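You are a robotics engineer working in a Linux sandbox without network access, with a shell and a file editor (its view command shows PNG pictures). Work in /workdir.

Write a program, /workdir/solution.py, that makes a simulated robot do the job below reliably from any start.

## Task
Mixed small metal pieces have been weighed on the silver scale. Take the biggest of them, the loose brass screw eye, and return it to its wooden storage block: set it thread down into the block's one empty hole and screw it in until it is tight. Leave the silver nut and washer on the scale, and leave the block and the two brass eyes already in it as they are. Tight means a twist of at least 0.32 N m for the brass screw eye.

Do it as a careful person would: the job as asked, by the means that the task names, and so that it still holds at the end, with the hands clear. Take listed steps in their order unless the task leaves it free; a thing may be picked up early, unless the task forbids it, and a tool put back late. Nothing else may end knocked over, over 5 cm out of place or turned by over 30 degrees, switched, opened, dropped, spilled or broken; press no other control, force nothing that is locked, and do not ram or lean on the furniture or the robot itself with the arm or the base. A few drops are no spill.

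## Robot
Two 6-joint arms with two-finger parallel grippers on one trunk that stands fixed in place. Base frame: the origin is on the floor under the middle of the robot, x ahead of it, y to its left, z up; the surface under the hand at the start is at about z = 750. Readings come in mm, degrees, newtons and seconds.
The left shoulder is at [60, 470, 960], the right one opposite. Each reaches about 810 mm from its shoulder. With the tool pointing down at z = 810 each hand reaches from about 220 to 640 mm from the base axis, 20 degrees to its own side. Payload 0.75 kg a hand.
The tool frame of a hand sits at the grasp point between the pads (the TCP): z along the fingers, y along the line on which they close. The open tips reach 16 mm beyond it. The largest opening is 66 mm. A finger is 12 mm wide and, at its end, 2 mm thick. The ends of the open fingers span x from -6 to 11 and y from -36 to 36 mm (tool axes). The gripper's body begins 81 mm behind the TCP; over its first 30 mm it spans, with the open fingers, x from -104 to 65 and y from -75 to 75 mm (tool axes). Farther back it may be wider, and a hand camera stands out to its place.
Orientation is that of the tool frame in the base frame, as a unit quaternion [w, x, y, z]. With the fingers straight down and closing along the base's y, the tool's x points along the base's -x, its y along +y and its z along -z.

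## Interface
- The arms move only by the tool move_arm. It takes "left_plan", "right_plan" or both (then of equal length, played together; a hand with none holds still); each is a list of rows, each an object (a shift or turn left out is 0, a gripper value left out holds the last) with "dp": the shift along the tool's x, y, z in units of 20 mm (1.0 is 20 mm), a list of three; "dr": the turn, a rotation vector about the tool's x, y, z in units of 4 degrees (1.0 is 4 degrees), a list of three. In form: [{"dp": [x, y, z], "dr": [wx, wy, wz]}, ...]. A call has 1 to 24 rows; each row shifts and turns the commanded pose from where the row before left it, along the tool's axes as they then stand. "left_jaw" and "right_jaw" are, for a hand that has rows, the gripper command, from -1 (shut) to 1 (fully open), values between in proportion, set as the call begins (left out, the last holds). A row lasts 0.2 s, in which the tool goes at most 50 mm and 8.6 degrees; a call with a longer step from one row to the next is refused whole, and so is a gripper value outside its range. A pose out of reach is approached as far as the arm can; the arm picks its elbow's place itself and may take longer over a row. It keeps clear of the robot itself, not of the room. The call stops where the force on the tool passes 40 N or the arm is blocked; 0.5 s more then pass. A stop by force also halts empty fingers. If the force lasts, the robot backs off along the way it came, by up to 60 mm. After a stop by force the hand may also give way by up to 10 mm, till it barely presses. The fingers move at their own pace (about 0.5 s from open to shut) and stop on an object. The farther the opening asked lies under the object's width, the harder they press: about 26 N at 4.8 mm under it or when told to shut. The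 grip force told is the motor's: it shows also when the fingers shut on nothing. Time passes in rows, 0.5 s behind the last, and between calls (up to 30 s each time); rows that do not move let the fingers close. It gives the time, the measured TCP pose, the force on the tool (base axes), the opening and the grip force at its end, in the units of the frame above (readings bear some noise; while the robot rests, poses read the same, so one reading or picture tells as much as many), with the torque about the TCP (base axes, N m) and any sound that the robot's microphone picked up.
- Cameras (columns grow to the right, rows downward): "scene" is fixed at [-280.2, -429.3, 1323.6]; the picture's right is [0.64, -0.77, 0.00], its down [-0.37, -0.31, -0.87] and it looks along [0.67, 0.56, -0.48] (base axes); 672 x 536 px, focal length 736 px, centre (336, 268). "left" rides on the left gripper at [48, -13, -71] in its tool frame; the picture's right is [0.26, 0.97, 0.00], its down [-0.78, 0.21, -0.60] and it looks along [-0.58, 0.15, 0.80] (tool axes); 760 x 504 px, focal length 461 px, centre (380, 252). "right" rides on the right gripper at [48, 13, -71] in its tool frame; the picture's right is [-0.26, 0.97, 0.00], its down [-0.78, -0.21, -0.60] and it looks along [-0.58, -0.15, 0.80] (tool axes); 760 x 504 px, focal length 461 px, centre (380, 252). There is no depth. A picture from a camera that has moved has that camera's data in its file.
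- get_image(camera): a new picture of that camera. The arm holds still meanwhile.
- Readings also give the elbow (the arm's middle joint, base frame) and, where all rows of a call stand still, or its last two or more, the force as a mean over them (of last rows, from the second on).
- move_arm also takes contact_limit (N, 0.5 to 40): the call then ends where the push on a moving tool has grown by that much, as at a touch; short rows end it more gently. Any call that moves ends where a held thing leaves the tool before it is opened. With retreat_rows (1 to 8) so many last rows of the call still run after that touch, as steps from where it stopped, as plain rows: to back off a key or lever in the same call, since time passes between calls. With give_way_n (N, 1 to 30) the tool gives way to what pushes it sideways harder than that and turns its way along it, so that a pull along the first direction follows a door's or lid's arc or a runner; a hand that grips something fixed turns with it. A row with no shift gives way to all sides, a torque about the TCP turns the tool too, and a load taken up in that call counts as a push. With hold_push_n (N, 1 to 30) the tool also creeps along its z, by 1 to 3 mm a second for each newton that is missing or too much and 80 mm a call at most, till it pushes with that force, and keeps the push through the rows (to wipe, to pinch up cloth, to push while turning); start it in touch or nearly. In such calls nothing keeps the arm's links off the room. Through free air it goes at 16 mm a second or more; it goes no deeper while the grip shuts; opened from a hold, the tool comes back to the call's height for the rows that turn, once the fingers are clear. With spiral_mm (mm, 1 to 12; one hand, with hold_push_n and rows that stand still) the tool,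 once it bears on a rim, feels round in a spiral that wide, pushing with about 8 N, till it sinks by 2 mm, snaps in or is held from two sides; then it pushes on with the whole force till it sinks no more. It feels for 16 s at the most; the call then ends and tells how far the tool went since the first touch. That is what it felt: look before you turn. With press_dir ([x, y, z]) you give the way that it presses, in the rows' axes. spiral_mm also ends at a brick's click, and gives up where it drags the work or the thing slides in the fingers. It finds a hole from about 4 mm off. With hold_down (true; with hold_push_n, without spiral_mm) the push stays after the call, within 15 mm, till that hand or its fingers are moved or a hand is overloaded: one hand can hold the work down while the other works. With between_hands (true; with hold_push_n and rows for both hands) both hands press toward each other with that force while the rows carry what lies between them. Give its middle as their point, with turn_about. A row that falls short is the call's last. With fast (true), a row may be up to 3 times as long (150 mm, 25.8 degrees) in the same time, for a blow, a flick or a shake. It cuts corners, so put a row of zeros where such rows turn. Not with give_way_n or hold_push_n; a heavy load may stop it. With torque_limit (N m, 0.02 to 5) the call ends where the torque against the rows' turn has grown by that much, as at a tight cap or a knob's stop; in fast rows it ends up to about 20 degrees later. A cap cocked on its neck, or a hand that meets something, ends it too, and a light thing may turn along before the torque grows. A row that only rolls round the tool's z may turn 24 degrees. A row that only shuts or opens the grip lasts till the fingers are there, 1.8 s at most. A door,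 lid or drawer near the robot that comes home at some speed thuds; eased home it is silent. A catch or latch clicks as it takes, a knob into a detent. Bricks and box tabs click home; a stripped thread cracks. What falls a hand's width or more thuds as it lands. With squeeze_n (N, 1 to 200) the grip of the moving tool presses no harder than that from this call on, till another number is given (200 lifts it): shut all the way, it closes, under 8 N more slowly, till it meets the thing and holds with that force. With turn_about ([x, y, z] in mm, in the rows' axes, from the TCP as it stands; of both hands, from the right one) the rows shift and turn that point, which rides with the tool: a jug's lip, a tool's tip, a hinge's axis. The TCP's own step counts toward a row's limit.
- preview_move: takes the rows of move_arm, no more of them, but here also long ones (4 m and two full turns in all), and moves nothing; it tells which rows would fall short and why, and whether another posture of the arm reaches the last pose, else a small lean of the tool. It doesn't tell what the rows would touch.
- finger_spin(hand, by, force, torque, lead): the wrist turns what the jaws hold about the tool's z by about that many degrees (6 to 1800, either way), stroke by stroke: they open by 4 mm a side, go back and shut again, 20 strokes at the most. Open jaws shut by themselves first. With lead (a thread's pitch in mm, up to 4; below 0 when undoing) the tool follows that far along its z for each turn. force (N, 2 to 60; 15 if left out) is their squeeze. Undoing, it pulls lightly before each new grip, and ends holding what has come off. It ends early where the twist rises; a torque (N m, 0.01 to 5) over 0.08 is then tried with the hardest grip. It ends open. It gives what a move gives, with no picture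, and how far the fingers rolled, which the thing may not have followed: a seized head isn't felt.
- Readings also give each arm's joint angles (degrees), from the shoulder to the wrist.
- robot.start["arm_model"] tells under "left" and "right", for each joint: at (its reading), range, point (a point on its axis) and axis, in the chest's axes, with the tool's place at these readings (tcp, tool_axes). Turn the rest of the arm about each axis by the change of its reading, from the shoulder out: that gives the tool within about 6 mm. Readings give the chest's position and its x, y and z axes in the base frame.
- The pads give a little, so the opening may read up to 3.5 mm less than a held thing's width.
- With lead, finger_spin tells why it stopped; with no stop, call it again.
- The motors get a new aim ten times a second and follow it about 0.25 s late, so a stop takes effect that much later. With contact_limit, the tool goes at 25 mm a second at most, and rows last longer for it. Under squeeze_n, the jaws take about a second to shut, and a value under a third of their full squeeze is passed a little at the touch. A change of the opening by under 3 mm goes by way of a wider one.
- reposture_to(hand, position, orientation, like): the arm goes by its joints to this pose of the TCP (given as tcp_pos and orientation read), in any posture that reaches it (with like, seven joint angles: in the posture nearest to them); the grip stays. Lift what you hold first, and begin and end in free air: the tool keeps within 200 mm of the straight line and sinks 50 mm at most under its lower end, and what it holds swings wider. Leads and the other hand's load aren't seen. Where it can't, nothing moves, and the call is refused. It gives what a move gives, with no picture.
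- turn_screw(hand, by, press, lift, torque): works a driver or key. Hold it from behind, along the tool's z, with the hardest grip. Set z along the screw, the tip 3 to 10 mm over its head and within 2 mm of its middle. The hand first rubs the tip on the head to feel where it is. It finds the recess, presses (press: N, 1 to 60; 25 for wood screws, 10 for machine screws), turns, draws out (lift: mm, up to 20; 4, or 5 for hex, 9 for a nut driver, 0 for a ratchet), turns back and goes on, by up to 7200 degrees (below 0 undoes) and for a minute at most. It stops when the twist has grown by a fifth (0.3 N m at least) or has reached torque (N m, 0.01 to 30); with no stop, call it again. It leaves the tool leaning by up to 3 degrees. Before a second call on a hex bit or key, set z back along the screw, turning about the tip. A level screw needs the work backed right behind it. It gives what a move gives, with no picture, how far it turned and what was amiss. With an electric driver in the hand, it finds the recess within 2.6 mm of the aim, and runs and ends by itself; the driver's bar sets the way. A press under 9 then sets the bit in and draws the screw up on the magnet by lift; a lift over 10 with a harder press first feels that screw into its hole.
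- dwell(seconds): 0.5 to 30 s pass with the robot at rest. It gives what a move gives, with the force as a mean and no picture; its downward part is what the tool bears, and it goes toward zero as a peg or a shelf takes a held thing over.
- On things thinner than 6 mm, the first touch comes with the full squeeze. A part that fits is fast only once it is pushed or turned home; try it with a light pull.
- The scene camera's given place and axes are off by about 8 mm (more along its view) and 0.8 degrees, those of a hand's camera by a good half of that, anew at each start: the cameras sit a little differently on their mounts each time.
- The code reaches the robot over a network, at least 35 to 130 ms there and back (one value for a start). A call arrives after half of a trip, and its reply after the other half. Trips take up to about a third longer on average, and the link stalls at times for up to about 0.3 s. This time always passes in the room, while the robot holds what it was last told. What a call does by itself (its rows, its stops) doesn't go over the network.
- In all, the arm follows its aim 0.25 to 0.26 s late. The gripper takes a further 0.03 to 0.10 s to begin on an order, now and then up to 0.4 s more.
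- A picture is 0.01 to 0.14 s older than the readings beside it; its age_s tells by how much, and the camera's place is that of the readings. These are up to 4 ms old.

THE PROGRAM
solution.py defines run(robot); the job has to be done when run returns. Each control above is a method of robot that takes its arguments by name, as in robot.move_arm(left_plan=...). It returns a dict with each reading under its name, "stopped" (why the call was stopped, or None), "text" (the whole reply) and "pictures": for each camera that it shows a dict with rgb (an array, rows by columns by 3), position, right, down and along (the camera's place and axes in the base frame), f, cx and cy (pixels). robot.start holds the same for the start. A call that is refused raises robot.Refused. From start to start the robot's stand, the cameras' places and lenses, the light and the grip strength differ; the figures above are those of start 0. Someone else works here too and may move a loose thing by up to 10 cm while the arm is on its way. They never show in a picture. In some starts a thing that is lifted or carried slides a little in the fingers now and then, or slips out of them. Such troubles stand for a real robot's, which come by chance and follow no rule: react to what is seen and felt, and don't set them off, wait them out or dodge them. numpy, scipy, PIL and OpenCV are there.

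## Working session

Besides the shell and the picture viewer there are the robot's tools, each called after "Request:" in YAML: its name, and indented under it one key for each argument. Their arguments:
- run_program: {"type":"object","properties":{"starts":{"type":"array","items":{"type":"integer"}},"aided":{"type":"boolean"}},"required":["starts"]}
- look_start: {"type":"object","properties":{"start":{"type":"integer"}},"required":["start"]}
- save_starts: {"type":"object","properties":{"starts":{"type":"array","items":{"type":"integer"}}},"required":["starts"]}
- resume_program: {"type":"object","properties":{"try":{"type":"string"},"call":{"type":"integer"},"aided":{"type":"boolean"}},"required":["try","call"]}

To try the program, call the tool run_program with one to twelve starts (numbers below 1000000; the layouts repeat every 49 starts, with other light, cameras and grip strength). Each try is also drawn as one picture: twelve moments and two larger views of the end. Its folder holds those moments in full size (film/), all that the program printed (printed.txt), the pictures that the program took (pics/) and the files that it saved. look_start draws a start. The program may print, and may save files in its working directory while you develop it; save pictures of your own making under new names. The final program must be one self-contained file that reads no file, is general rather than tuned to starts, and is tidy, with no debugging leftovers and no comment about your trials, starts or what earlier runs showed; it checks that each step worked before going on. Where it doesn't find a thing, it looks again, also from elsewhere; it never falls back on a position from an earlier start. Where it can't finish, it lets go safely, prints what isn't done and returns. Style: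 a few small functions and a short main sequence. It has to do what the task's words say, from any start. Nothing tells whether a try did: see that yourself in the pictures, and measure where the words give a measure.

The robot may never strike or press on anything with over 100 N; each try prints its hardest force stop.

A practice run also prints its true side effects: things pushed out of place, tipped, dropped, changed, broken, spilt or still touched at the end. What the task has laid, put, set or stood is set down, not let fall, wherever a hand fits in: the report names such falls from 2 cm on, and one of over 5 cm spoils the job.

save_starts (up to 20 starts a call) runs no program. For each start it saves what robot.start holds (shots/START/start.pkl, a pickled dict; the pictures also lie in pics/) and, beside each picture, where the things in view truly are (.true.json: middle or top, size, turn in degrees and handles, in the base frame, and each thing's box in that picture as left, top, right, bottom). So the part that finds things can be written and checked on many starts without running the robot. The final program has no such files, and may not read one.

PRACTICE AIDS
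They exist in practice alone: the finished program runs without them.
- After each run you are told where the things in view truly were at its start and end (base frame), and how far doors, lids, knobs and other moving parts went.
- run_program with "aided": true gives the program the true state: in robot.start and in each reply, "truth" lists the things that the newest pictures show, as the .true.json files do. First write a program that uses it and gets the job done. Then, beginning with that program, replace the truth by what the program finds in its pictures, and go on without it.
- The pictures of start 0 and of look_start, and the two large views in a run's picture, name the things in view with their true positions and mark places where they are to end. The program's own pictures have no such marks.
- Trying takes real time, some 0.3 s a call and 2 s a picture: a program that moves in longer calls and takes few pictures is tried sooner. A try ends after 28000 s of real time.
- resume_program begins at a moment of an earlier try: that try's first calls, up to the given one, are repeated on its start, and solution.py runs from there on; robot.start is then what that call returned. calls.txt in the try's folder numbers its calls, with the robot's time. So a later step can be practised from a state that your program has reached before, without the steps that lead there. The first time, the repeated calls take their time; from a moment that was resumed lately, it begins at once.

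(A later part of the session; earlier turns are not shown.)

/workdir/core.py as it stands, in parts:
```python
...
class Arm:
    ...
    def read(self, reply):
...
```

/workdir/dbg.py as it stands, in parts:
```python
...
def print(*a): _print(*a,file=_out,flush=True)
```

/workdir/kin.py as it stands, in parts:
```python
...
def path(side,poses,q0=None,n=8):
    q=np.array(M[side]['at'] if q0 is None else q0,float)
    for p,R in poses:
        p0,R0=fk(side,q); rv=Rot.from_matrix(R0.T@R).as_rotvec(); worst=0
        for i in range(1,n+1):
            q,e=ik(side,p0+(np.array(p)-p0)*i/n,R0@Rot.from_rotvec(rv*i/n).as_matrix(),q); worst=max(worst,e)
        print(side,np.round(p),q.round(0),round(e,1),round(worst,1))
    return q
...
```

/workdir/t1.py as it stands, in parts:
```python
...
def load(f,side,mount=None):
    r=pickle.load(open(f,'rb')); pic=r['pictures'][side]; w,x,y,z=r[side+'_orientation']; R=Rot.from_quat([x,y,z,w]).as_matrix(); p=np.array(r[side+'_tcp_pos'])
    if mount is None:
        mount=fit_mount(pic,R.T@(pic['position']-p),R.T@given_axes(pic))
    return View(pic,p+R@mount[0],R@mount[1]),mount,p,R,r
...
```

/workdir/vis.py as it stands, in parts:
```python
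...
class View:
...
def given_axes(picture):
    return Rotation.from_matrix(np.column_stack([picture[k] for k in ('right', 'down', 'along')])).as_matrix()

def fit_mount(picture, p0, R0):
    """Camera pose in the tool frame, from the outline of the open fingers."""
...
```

Request:
run_program:
  starts: [1,2,3,4]
  aided: true

```text
start 1: the program ran to its end; ended at 83 s after 68 calls; force stops 0; side effects: none; picture: runs/022_start1/film.png
truly, at the start (base frame, mm): test block middle [310.0, -230.0, 772.0], turned -90.0 degrees; brass screw eye middle [330.0, 91.0, 771.0], turned -95.0 degrees; parts scale middle [330.0, 110.0, 759.0], turned -90.0 degrees; parts scale tare button middle [244.0, 55.0, 769.0], slid to -0.0 (shut 0.0, open 2.0); brass screw eye middle [310.0, -290.0, 804.0], turned -90.0 degrees; brass screw eye middle [310.0, -230.0, 804.0], turned -90.0 degrees; nut middle [390.0, 150.0, 772.0], turned -90.0 degrees; washer middle [290.0, 165.0, 769.0], turned -90.0 degrees; spring clamp middle [647.0, -60.0, 796.0], turned 60.0 degrees; clamp lever middle [662.0, -67.0, 796.0], turned to -0.0 degrees (shut 0.0, open 27.0); screw eye middle [646.0, -167.0, 793.0], turned -75.0 degrees; clamp tray middle [512.0, 310.0, 766.0], turned -90.0 degrees; foam pad middle [685.0, -92.0, 770.0]; screw eye middle [725.0, -57.0, 793.0], turned -109.0 degrees; spring clamp middle [708.0, -166.0, 796.0], turned 1.0 degrees; clamp lever middle [709.0, -182.0, 796.0], turned to -0.0 degrees (shut 0.0, open 27.0)
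truly, at the end (base frame, mm): test block middle [310.0, -230.0, 772.0], turned -90.0 degrees; brass screw eye middle [344.0, -53.0, 753.0], turned -104.0 degrees; parts scale tare button middle [244.0, 55.0, 769.0], slid to -0.0 (shut 0.0, open 2.0); washer middle [290.0, 165.0, 769.0], turned -90.0 degrees; nut middle [390.0, 150.0, 772.0], turned -90.0 degrees; brass screw eye middle [310.0, -230.0, 804.0], turned -90.0 degrees; parts scale middle [330.0, 110.0, 759.0], turned -90.0 degrees; clamp tray middle [512.0, 310.0, 766.0], turned -90.0 degrees; screw eye middle [646.0, -167.0, 793.0], turned -75.0 degrees; eye tray middle [512.0, 465.0, 766.0], turned -90.0 degrees; foam pad middle [685.0, -92.0, 770.0]; spring clamp middle [708.0, -166.0, 796.0], turned 1.0 degrees; clamp lever middle [709.0, -182.0, 796.0], turned to -0.0 degrees (shut 0.0, open 27.0); screw eye middle [725.0, -57.0, 793.0], turned -109.0 degrees
truly, parts that move: parts scale tare button slides from 0 (shut) to 2 (open) mm: -0 at the start, -0 to -0 on the way, -0 at the end; clamp lever turns from 0 (shut) to 27 (open) degrees: -0 at the start, -0 to -0 on the way, -0 at the end; clamp lever turns from 0 (shut) to 27 (open) degrees: -0 at the start, -0 to -0 on the way, -0 at the end; clamp lever turns from 0 (shut) to 27 (open) degrees: -0 at the start, -0 to -0 on the way, -0 at the end

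start 2: the program ran to its end; ended at 96 s after 78 calls; force stops 0; side effects: none; picture: runs/022_start2/film.png
truly, at the start (base frame, mm): test block middle [310.0, -180.0, 772.0], turned -90.0 degrees; brass screw eye middle [330.0, 141.0, 771.0], turned -95.0 degrees; parts scale middle [330.0, 160.0, 759.0], turned -90.0 degrees; parts scale tare button middle [244.0, 105.0, 769.0], slid to -0.0 (shut 0.0, open 2.0); nut middle [390.0, 200.0, 772.0], turned -90.0 degrees; washer middle [290.0, 215.0, 769.0], turned -90.0 degrees; brass screw eye middle [310.0, -180.0, 804.0], turned -90.0 degrees; brass screw eye middle [310.0, -240.0, 804.0], turned -90.0 degrees; spring clamp middle [647.0, -9.0, 796.0], turned 60.0 degrees; clamp lever middle [662.0, -17.0, 796.0], turned to -0.0 degrees (shut 0.0, open 27.0); screw eye middle [646.0, -116.0, 793.0], turned -74.0 degrees; clamp tray middle [512.0, 360.0, 766.0], turned -90.0 degrees; foam pad middle [685.0, -42.0, 770.0]; screw eye middle [725.0, -6.0, 793.0], turned -109.0 degrees
truly, at the end (base frame, mm): test block middle [310.0, -180.0, 772.0], turned -90.0 degrees; brass screw eye middle [320.0, -49.0, 753.0], turned -81.0 degrees; brass screw eye middle [310.0, -180.0, 804.0], turned -90.0 degrees; washer middle [290.0, 215.0, 769.0], turned -90.0 degrees; nut middle [390.0, 200.0, 772.0], turned -90.0 degrees; parts scale middle [330.0, 160.0, 759.0], turned -90.0 degrees; parts scale tare button middle [244.0, 105.0, 769.0], slid to -0.0 (shut 0.0, open 2.0); brass screw eye middle [310.0, -240.0, 804.0], turned -90.0 degrees; clamp tray middle [512.0, 360.0, 766.0], turned -90.0 degrees; eye tray middle [512.0, 515.0, 766.0], turned -90.0 degrees; foam pad middle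 [685.0, -42.0, 770.0]
truly, parts that move: parts scale tare button slides from 0 (shut) to 2 (open) mm: -0 at the start, -0 to -0 on the way, -0 at the end; clamp lever turns from 0 (shut) to 27 (open) degrees: -0 at the start, -0 to -0 on the way, -0 at the end; clamp lever turns from 0 (shut) to 27 (open) degrees: -0 at the start, -0 to -0 on the way, -0 at the end; clamp lever turns from 0 (shut) to 27 (open) degrees: -0 at the start, -0 to -0 on the way, -0 at the end

start 3: the program crashed; ended at 21 s after 18 calls; force stops 1, the hardest at 40 N; side effects: scale is still touched; picture: runs/022_start3/film.png
truly, at the start (base frame, mm): test block middle [310.0, -130.0, 772.0], turned -90.0 degrees; brass screw eye middle [310.0, -130.0, 804.0], turned -90.0 degrees; brass screw eye middle [310.0, -190.0, 804.0], turned -90.0 degrees; parts scale tare button middle [244.0, 155.0, 769.0], slid to -0.0 (shut 0.0, open 2.0); brass screw eye middle [330.0, 191.0, 771.0], turned -95.0 degrees; parts scale middle [330.0, 210.0, 759.0], turned -90.0 degrees; washer middle [290.0, 265.0, 769.0], turned -90.0 degrees; nut middle [390.0, 250.0, 772.0], turned -90.0 degrees; screw eye middle [646.0, -66.0, 793.0], turned -74.0 degrees
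truly, at the end (base frame, mm): test block middle [310.0, -130.0, 772.0], turned -90.0 degrees; parts scale middle [330.0, 210.0, 759.0], turned -90.0 degrees; brass screw eye middle [330.0, 190.0, 771.0], turned -133.0 degrees; washer middle [290.0, 265.0, 769.0], turned -90.0 degrees; nut middle [390.0, 250.0, 772.0], turned -90.0 degrees; parts scale tare button middle [244.0, 155.0, 769.0], slid to -0.0 (shut 0.0, open 2.0); brass screw eye middle [310.0, -190.0, 804.0], turned -90.0 degrees; brass screw eye middle [310.0, -130.0, 804.0], turned -90.0 degrees; clamp tray middle [512.0, 410.0, 766.0], turned -90.0 degrees; screw eye middle [646.0, -66.0, 793.0], turned -74.0 degrees; clamp lever middle [662.0, 33.0, 796.0], turned to -0.0 degrees (shut 0.0, open 27.0); eye tray middle [512.0, 565.0, 766.0], turned -90.0 degrees; foam pad middle [685.0, 8.0, 770.0]; screw eye middle [725.0, 44.0, 793.0], turned -109.0 degrees
truly, parts that move: parts scale tare button slides from 0 (shut) to 2 (open) mm: -0 at the start, -0 to -0 on the way, -0 at the end; clamp lever turns from 0 (shut) to 27 (open) degrees: -0 at the start, -0 to -0 on the way, -0 at the end; clamp lever turns from 0 (shut) to 27 (open) degrees: -0 at the start, -0 to -0 on the way, -0 at the end; clamp lever turns from 0 (shut) to 27 (open) degrees: -0 at the start, -0 to -0 on the way, -0 at the end
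Traceback (most recent call last):
  File "solution.py", line 320, in run
    try: main(L,A)
         ~~~~^^^^^
  File "solution.py", line 338, in main
    L.jaws(0); print('closed',L.width,L.p)
    ~~~~~~^^^
  File "solution.py", line 128, in jaws
    self.play([STILL] * 3, **{self.side + '_jaw': opening / 33 - 1})
    ~~~~~~~~~^^^^^^^^^^^^^^^^^^^^^^^^^^^^^^^^^^^^^^^^^^^^^^^^^^^^^^^
  File "solution.py", line 291, in play
    try: _play(self,rows,**o)
         ~~~~~^^^^^^^^^^^^^^^
  File "solution.py", line 125, in play
    raise Trouble(reply['stopped'])
<run_path>.Trouble: stopped in row 1 (left hand): the force on the tool passed its limit at 40 N (the readings are from after the stop); the commanded pose is now the measured one

start 4: the program ran to its end; ended at 86 s after 71 calls; force stops 0; side effects: none; picture: runs/022_start4/film.png
truly, at the start (base frame, mm): test block middle [310.0, -230.0, 772.0], turned -90.0 degrees; brass screw eye middle [330.0, 91.0, 771.0], turned -95.0 degrees; brass screw eye middle [310.0, -290.0, 804.0], turned -90.0 degrees; parts scale middle [330.0, 110.0, 759.0], turned -90.0 degrees; nut middle [390.0, 150.0, 772.0], turned -90.0 degrees; parts scale tare button middle [244.0, 55.0, 769.0], slid to -0.0 (shut 0.0, open 2.0); washer middle [290.0, 165.0, 769.0], turned -90.0 degrees; brass screw eye middle [310.0, -230.0, 804.0], turned -90.0 degrees; capture button middle [525.0, -670.0, 784.0], slid to -0.0 (shut 0.0, open 2.0); spring clamp middle [647.0, -60.0, 796.0], turned 60.0 degrees; screw eye middle [646.0, -167.0, 793.0], turned -75.0 degrees; clamp lever middle [662.0, -67.0, 796.0], turned to -0.0 degrees (shut 0.0, open 27.0); clamp tray middle [512.0, 310.0, 766.0], turned -90.0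 degrees; peg stand middle [743.0, -404.0, 792.0], turned -76.0 degrees; clamp lever middle [709.0, -182.0, 796.0], turned to -0.0 degrees (shut 0.0, open 27.0); spring clamp middle [708.0, -166.0, 796.0], turned 1.0 degrees
truly, at the end (base frame, mm): test block middle [310.0, -230.0, 772.0], turned -90.0 degrees; brass screw eye middle [305.0, -97.0, 776.0], turned -87.0 degrees; brass screw eye middle [310.0, -230.0, 804.0], turned -90.0 degrees; washer middle [290.0, 165.0, 769.0], turned -90.0 degrees; nut middle [390.0, 150.0, 772.0], turned -90.0 degrees; parts scale tare button middle [244.0, 55.0, 769.0], slid to -0.0 (shut 0.0, open 2.0); parts scale middle [330.0, 110.0, 759.0], turned -90.0 degrees; brass screw eye middle [310.0, -290.0, 804.0], turned -90.0 degrees; clamp tray middle [512.0, 310.0, 766.0], turned -90.0 degrees; eye tray middle [512.0, 465.0, 766.0], turned -90.0 degrees; screw eye middle [646.0, -167.0, 793.0], turned -75.0 degrees; spring clamp middle [647.0, -60.0, 796.0], turned 60.0 degrees; clamp lever middle [662.0, -67.0, 796.0], turned to -0.0 degrees (shut 0.0, open 27.0); foam pad middle [685.0, -92.0, 770.0]
truly, parts that move: parts scale tare button slides from 0 (shut) to 2 (open) mm: -0 at the start, -0 to -0 on the way, -0 at the end; capture button slides from 0 (shut) to 2 (open) mm: -0 at the start, -0 to -0 on the way, -0 at the end; clamp lever turns from 0 (shut) to 27 (open) degrees: -0 at the start, -0 to -0 on the way, -0 at the end; clamp lever turns from 0 (shut) to 27 (open) degrees: -0 at the start, -0 to -0 on the way, -0 at the end; clamp lever turns from 0 (shut) to 27 (open) degrees: -0 at the start, -0 to -0 on the way, -0 at the end
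```

```bash
cd /workdir && cat > pk.py <<'E'
import sys,pickle,cv2,numpy as np,os
cols=int(sys.argv[1]); sc=float(os.environ.get('SC',.5)); ims=[]
for n in sys.argv[2:]:
    f='runs/'+n
    if os.path.exists(f+'.png'): im=cv2.imread(f+'.png')
    elif os.path.exists(f+'.pkl'): im=pickle.load(open(f+'.pkl','rb'))['pic']['rgb'][...,::-1]
    else: continue
    c=np.zeros((536,760,3),'u1'); c[:im.shape[0],:im.shape[1]]=im[:536,:760]; cv2.putText(c,n[-14:],(5,25),0,.8,(0,255,0),2); ims.append(c[:506])
while len(ims)%cols: ims.append(ims[0]*0)
W=np.vstack([np.hstack(ims[i:i+cols]) for i in range(0,len(ims),cols)])
cv2.imwrite('v/m.png',cv2.resize(W,None,fx=sc,fy=sc,interpolation=cv2.INTER_AREA))
E
cut -c1-170 runs/022_start3/dbg.txt | grep -v '^[lr][0-9]'; for s in 1 2 4; do grep -E '^(down|closed|\[)' runs/022_start$s/dbg.txt; done; python3 pk.py 4 022_start3/l{0,1,2_45,2_15} 022_start4/{l1,l2_15,r2_1,r4} 022_start2/{l1,l2_15,r2_1,r5}
```

```text
   mount [ 42.64 -13.39 -72.82] 0.4627094578706404
   mount [ 52.89  15.77 -69.64] 0.27766410713626555
   r go [ 370. -170. 1020.] n 1 err [ 0.4  0.6 -3.5] [-0.16  0.15 -0.2 ] q [ 38.  27.  63.  14. 108.  40.] w 65.8
   mount [ 52.65  15.88 -69.77] 0.22827065459510842
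   l go [ 370.  130. 1000.] n 2 err [0.4 0.  1. ] [-0.11  0.26  0.02] q [ 41.  33.  55.  15. 108.  44.] w 66.1
   mount [ 42.65 -13.39 -72.71] 0.24008993812904658
[331.55 173.59 768.81] [ 0.04  1.   -0.  ] 0.6924319734563088
   l go [331.18 165.1  827.8 ] n 1 err [-0.68 -0.8  -0.9 ] [-0.32  0.33 -0.3 ] q [ 48.  23. 105.   1.  52. 135.] w 66.1
   mount [ 42.68 -13.58 -72.63] 0.27814544871632385
[330.99 170.3  769.65] [0.04 1.   0.02] [-0.01 -0.02  1.  ] 0.9870084311665326
   l go [331.79 188.78 799.32] n 1 err [-0.09 -0.78 -0.02] [ 0.17  0.16 -0.1 ] q [ 46.  24. 110.   0.  46. 133.] w 66.1
   mount [ 42.74 -13.32 -72.68] 0.2858573191750538
[329.85 169.63 769.77] [ 0.04  1.   -0.04] [-0.02  0.05  1.  ] 0.9167911805792285
   l go [331.22 207.07 789.2 ] n 4 err [-0.42 -0.27  0.4 ] [-0.24  0.09  0.16] q [ 44.  24. 114.   0.  42. 132.] w 19.8
down [331.22 207.07 782.2 ] [332.  207.8 784.2] [-8.5  8.8 15.4]
[313.68  56.8  758.67] [-0.06  1.   -0.  ] 0.7165551869365892
[322.01  53.59 769.44] [-0.07  1.   -0.04] [-0.01  0.04  1.  ] 0.9994400161200006
[324.56  54.7  772.19] [-0.07  1.   -0.04] [-0.02  0.04  1.  ] 1.0
down [321.8   92.07 784.79] [321.1  92.2 785.5] [-3.3  4.4 10.8]
closed 5.2 [322.9  91.9 785.6]
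[316.44  71.98 841.55] [ 0.12  0.66 -0.74] [-0.06 -0.74 -0.67] 0.8748275506655814
[317.02  72.32 843.78] [ 0.12  0.65 -0.75] [-0.06 -0.75 -0.66] 0.983495421613802
closed 5.6
[326.88 108.73 768.99] [ 0.02  1.   -0.  ] 0.7161594566793678
[328.5  114.49 768.5 ] [0.01 1.   0.01] [-0.02 -0.01  1.  ] 0.9841296968210688
[328.62 114.54 769.97] [ 0.01  1.   -0.  ] [-0.03  0.    1.  ] 0.9903320267221539
down [328.87 152.03 783.89] [328.9 152.7 784.4] [-1.8  3.7 11.2]
closed 5.4 [328.1 151.8 784.5]
[316.5  119.42 835.96] [ 0.03  0.7  -0.72] [ 0.02 -0.72 -0.69] 0.9779187242519773
[315.96 121.4  837.79] [ 0.02  0.7  -0.71] [ 0.02 -0.71 -0.7 ] 0.9058093482990844
closed 5.4
[325.73  53.64 770.67] [ 0.05  1.   -0.01] 0.8541833038504685
[328.49  62.68 767.81] [0.05 1.   0.  ] [-0.01 -0.    1.  ] 0.9966305440857732
[327.5   63.37 769.94] [ 0.04  1.   -0.03] [-0.02  0.03  1.  ] 0.989388282765837
down [329.07 100.83 783.05] [329.  101.7 784. ] [ 5.4 -4.2 14.5]
closed 4.9 [329.1 101.3 784.1]
[325.62  68.45 847.7 ] [-0.03  0.7  -0.72] [ 0.05 -0.72 -0.7 ] 0.9574511813678803
[325.11  68.68 849.57] [-0.04  0.69 -0.72] [ 0.05 -0.72 -0.69] 0.9197095812176665
closed 4.9
```

View /workdir/v/m.png

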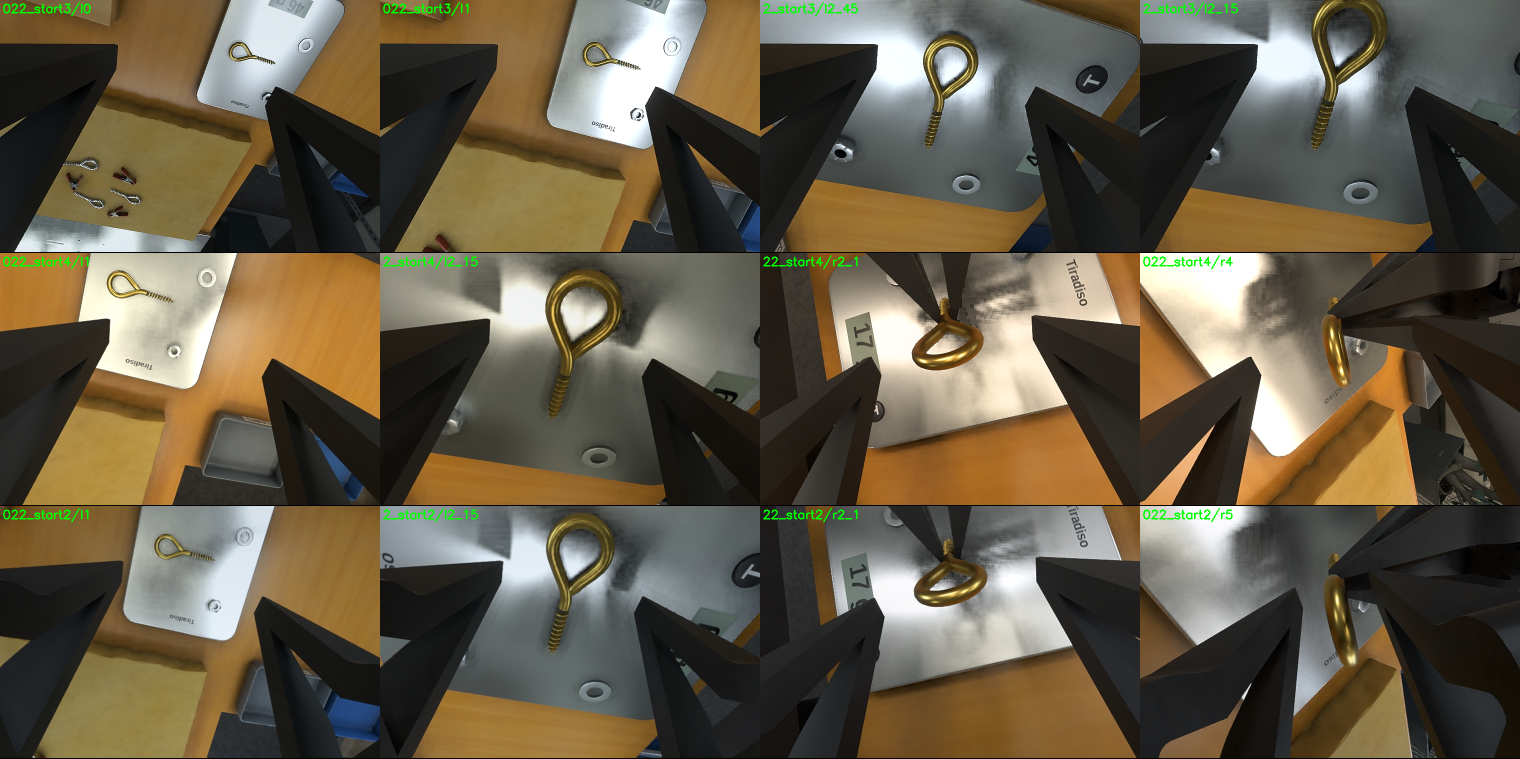

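View /workdir/runs/022_start3/film.png

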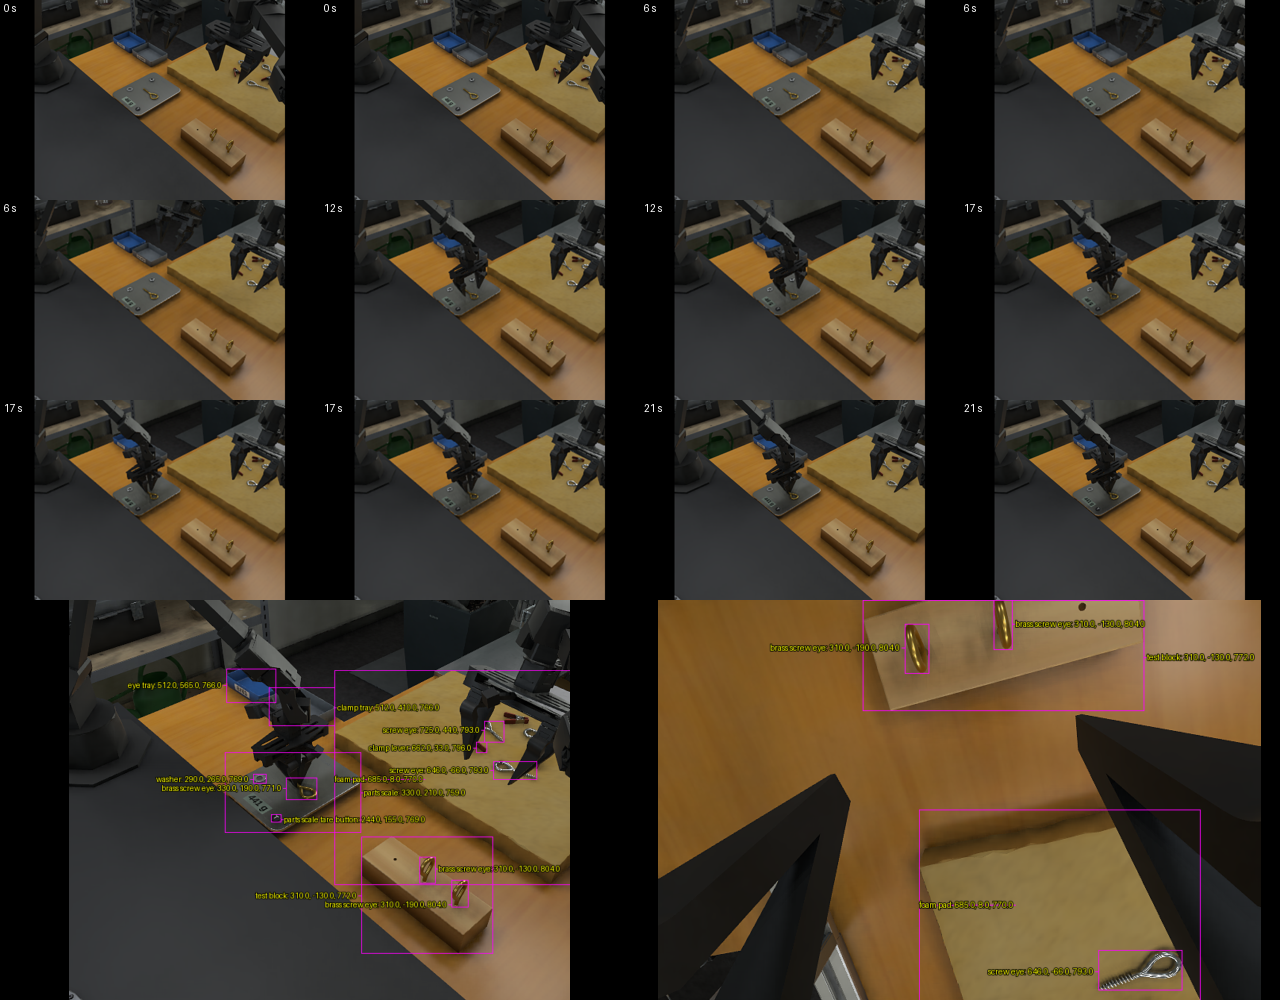

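```bash
cd /workdir && tail -8 runs/022_start3/calls.txt | cut -c1-250; grep '^l2' runs/022_start3/dbg.txt; ls runs/022_start3/film runs/022_start3/pics | head -30 | tr '\n' ' '
```

```text
11 11.8 s get_image
12 13.7 s move_arm
13 14.9 s move_arm
14 16.1 s move_arm
15 17.3 s move_arm
16 18.5 s move_arm
17 20.1 s move_arm
18 21.0 s move_arm
l2_45 [('test ', [310, -130, 772], -90.0, 0), ('brass', [330, 191, 771], -95.0, 90), ('brass', [310, -190, 804], -90.0, 0), ('brass', [310, -130, 804], -90.0, 0)]
l2_15 [('test ', [310, -130, 772], -90.0, 0), ('brass', [330, 191, 771], -95.0, 90), ('brass', [310, -190, 804], -90.0, 0), ('brass', [310, -130, 804], -90.0, 0)]
runs/022_start3/film: 00_0s.png 01_0s.png 02_6s.png 03_6s.png 04_6s.png 05_12s.png 06_12s.png 07_17s.png 08_17s.png 09_17s.png 10_21s.png 11_21s.png  runs/022_start3/pics: 000_left.json 000_left.png 000_right.json 000_right.png 000_scene.json 000_scene.png 001_left.json 001_left.png 002_right.json 002_right.png 004_right.json 004_right.png 008_left.json 008_left.png 010_left.json 
```

```bash
cd /workdir && python3 pk.py 4 022_start1/r{8,9,11,12} 022_start2/r{9,10,13,15} 022_start4/r{7,9,11,14}; for s in 1 2 4; do grep -E '^r(5|6|7|8|11|12|13) ' runs/022_start$s/dbg.txt | python3 -c "
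import sys
for l in sys.stdin:
    n,r=l.split(' ',1); print(n,[t[1:] for t in eval(r) if t[0]=='brass' and t[1][2]!=804],end='; ')
print()"; done
```

```text
r5 [([321, 85, 828], -96.0, 40)]; r6 [([321, 85, 828], -96.0, 42)]; r7 [([321, 86, 828], -96.0, 42)]; r8 [([325, -21, 878], -90.0, 3)]; r11 [([306, -171, 853], -91.0, 3)]; r12 [([309, -173, 854], -1.0, 2)]; r13 [([312, -171, 854], 89.0, 2)]; 
r5 [([327, 131, 827], -92.0, 44)]; r6 [([327, 130, 827], -92.0, 48)]; r7 [([327, 131, 827], -92.0, 47)]; r8 [([324, 23, 874], -90.0, 13)]; r11 [([304, -122, 847], -92.0, 15)]; r12 [([307, -128, 843], -2.0, 14)]; r13 [([316, -122, 841], 89.0, 12)]; 
r5 [([327, 84, 831], -93.0, 43)]; r6 [([327, 84, 830], -93.0, 43)]; r7 [([327, 85, 831], -92.0, 44)]; r8 [([327, -13, 875], -95.0, 1)]; r11 [([309, -164, 852], -95.0, 1)]; r12 [([310, -164, 852], -5.0, 2)]; r13 [([308, -164, 852], 85.0, 4)]; 
```

View /workdir/v/m.png

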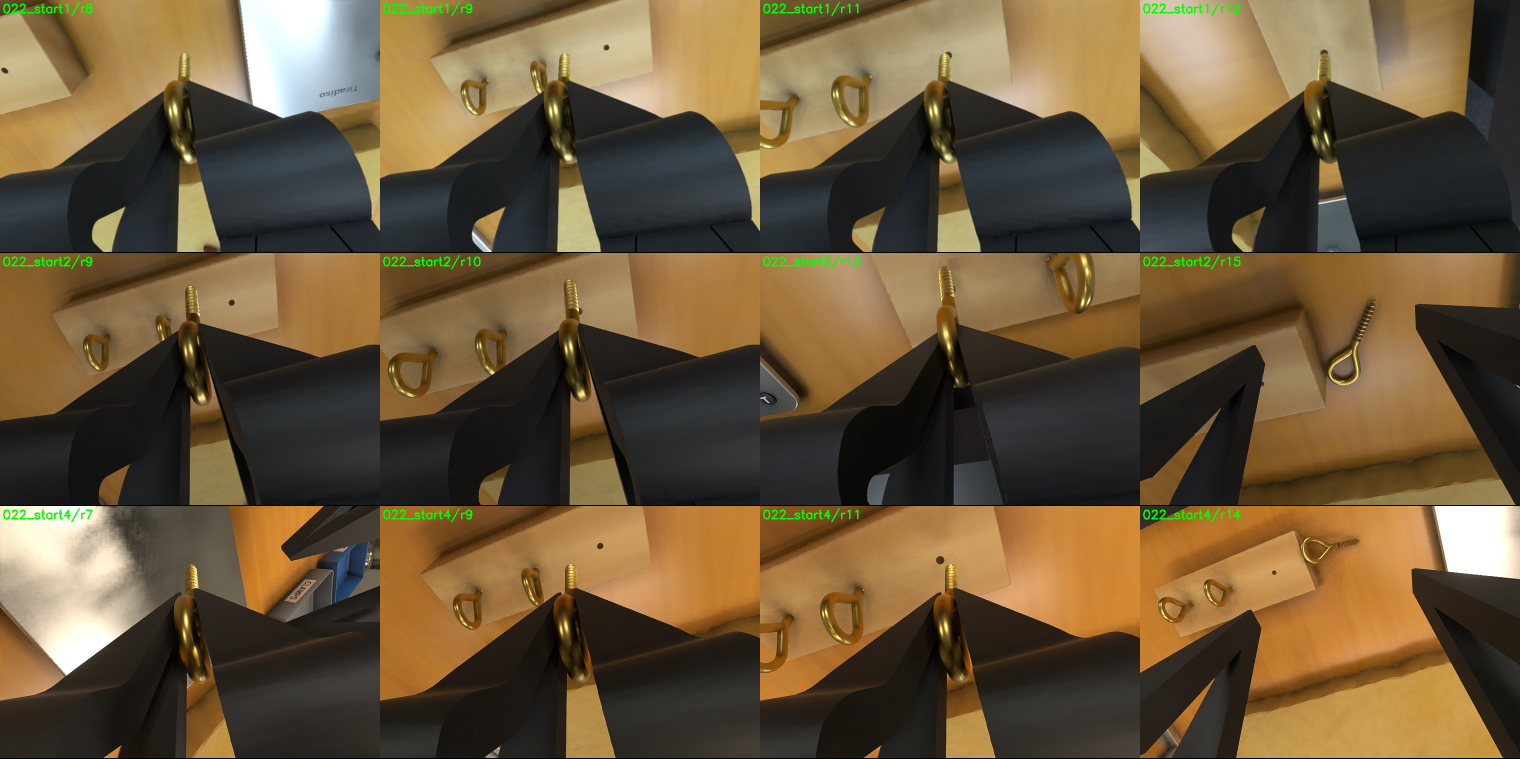

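```bash
cd /workdir && cat > ld.py <<'E'
import pickle,glob,time,sys,os
exec(open('core.py').read()); exec(open('see.py' if os.path.exists('see.py') else 'vis.py').read())
np.set_printoptions(linewidth=220, suppress=True, precision=2)
def load(n):
    d=pickle.load(open(f'runs/{n}.pkl','rb')); pic=d['pic']; m=d['mount']
    if m is None: m=fit_mount(pic,d['told'].T@(pic['position']-d['p']),d['told'].T@given_axes(pic))
    R=d['lean']@d['told']
    return View(pic,d['p']+R@m[0],R@m[1]),d
def grid(ims,cols,sc=1,name='v/m.png'):
    ims=[np.dstack([i]*3) if i.ndim==2 else i for i in ims]; ims=[np.clip(i*255,0,255).astype('u1') if i.dtype!=np.uint8 else i for i in ims]
    while len(ims)%cols: ims.append(ims[0]*0)
    W=np.vstack([np.hstack(ims[i:i+cols]) for i in range(0,len(ims),cols)])
    cv2.imwrite(name,cv2.resize(W,None,fx=sc,fy=sc,interpolation=cv2.INTER_AREA)[...,::-1])
E
cat > a1.py <<'E'
exec(open('ld.py').read())
ims=[]
for n,(x,y) in (('022_start1/r11',(60,40)),('022_start2/r10',(130,20)),('022_start4/r11',(90,40)),('022_start2/r15',(200,40)),('022_start4/r14',(60,0))):
    v,d=load(n); c=cv2.GaussianBlur(v.rgb.astype('f4'),(0,0),1); L=np.log(c+8)
    yel=(L[...,0]+L[...,1])/2-L[...,2]; hue=L[...,1]-L[...,0]
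    med=np.log(cv2.medianBlur(v.rgb,61).astype('f4')+8); D=L-med; lum=D[...,:2].mean(2)
    con=np.sqrt(lum**2+(lum-D[...,2])**2*1.5+(D[...,1]-D[...,0])**2*9)
    for im in (v.rgb,yel/1.8,(hue+.6)/.7,con/.6): ims.append(im[y:y+290,x:x+380])
grid(ims,4,.9)
E
python3 a1.py
```

```text
(no output)
```

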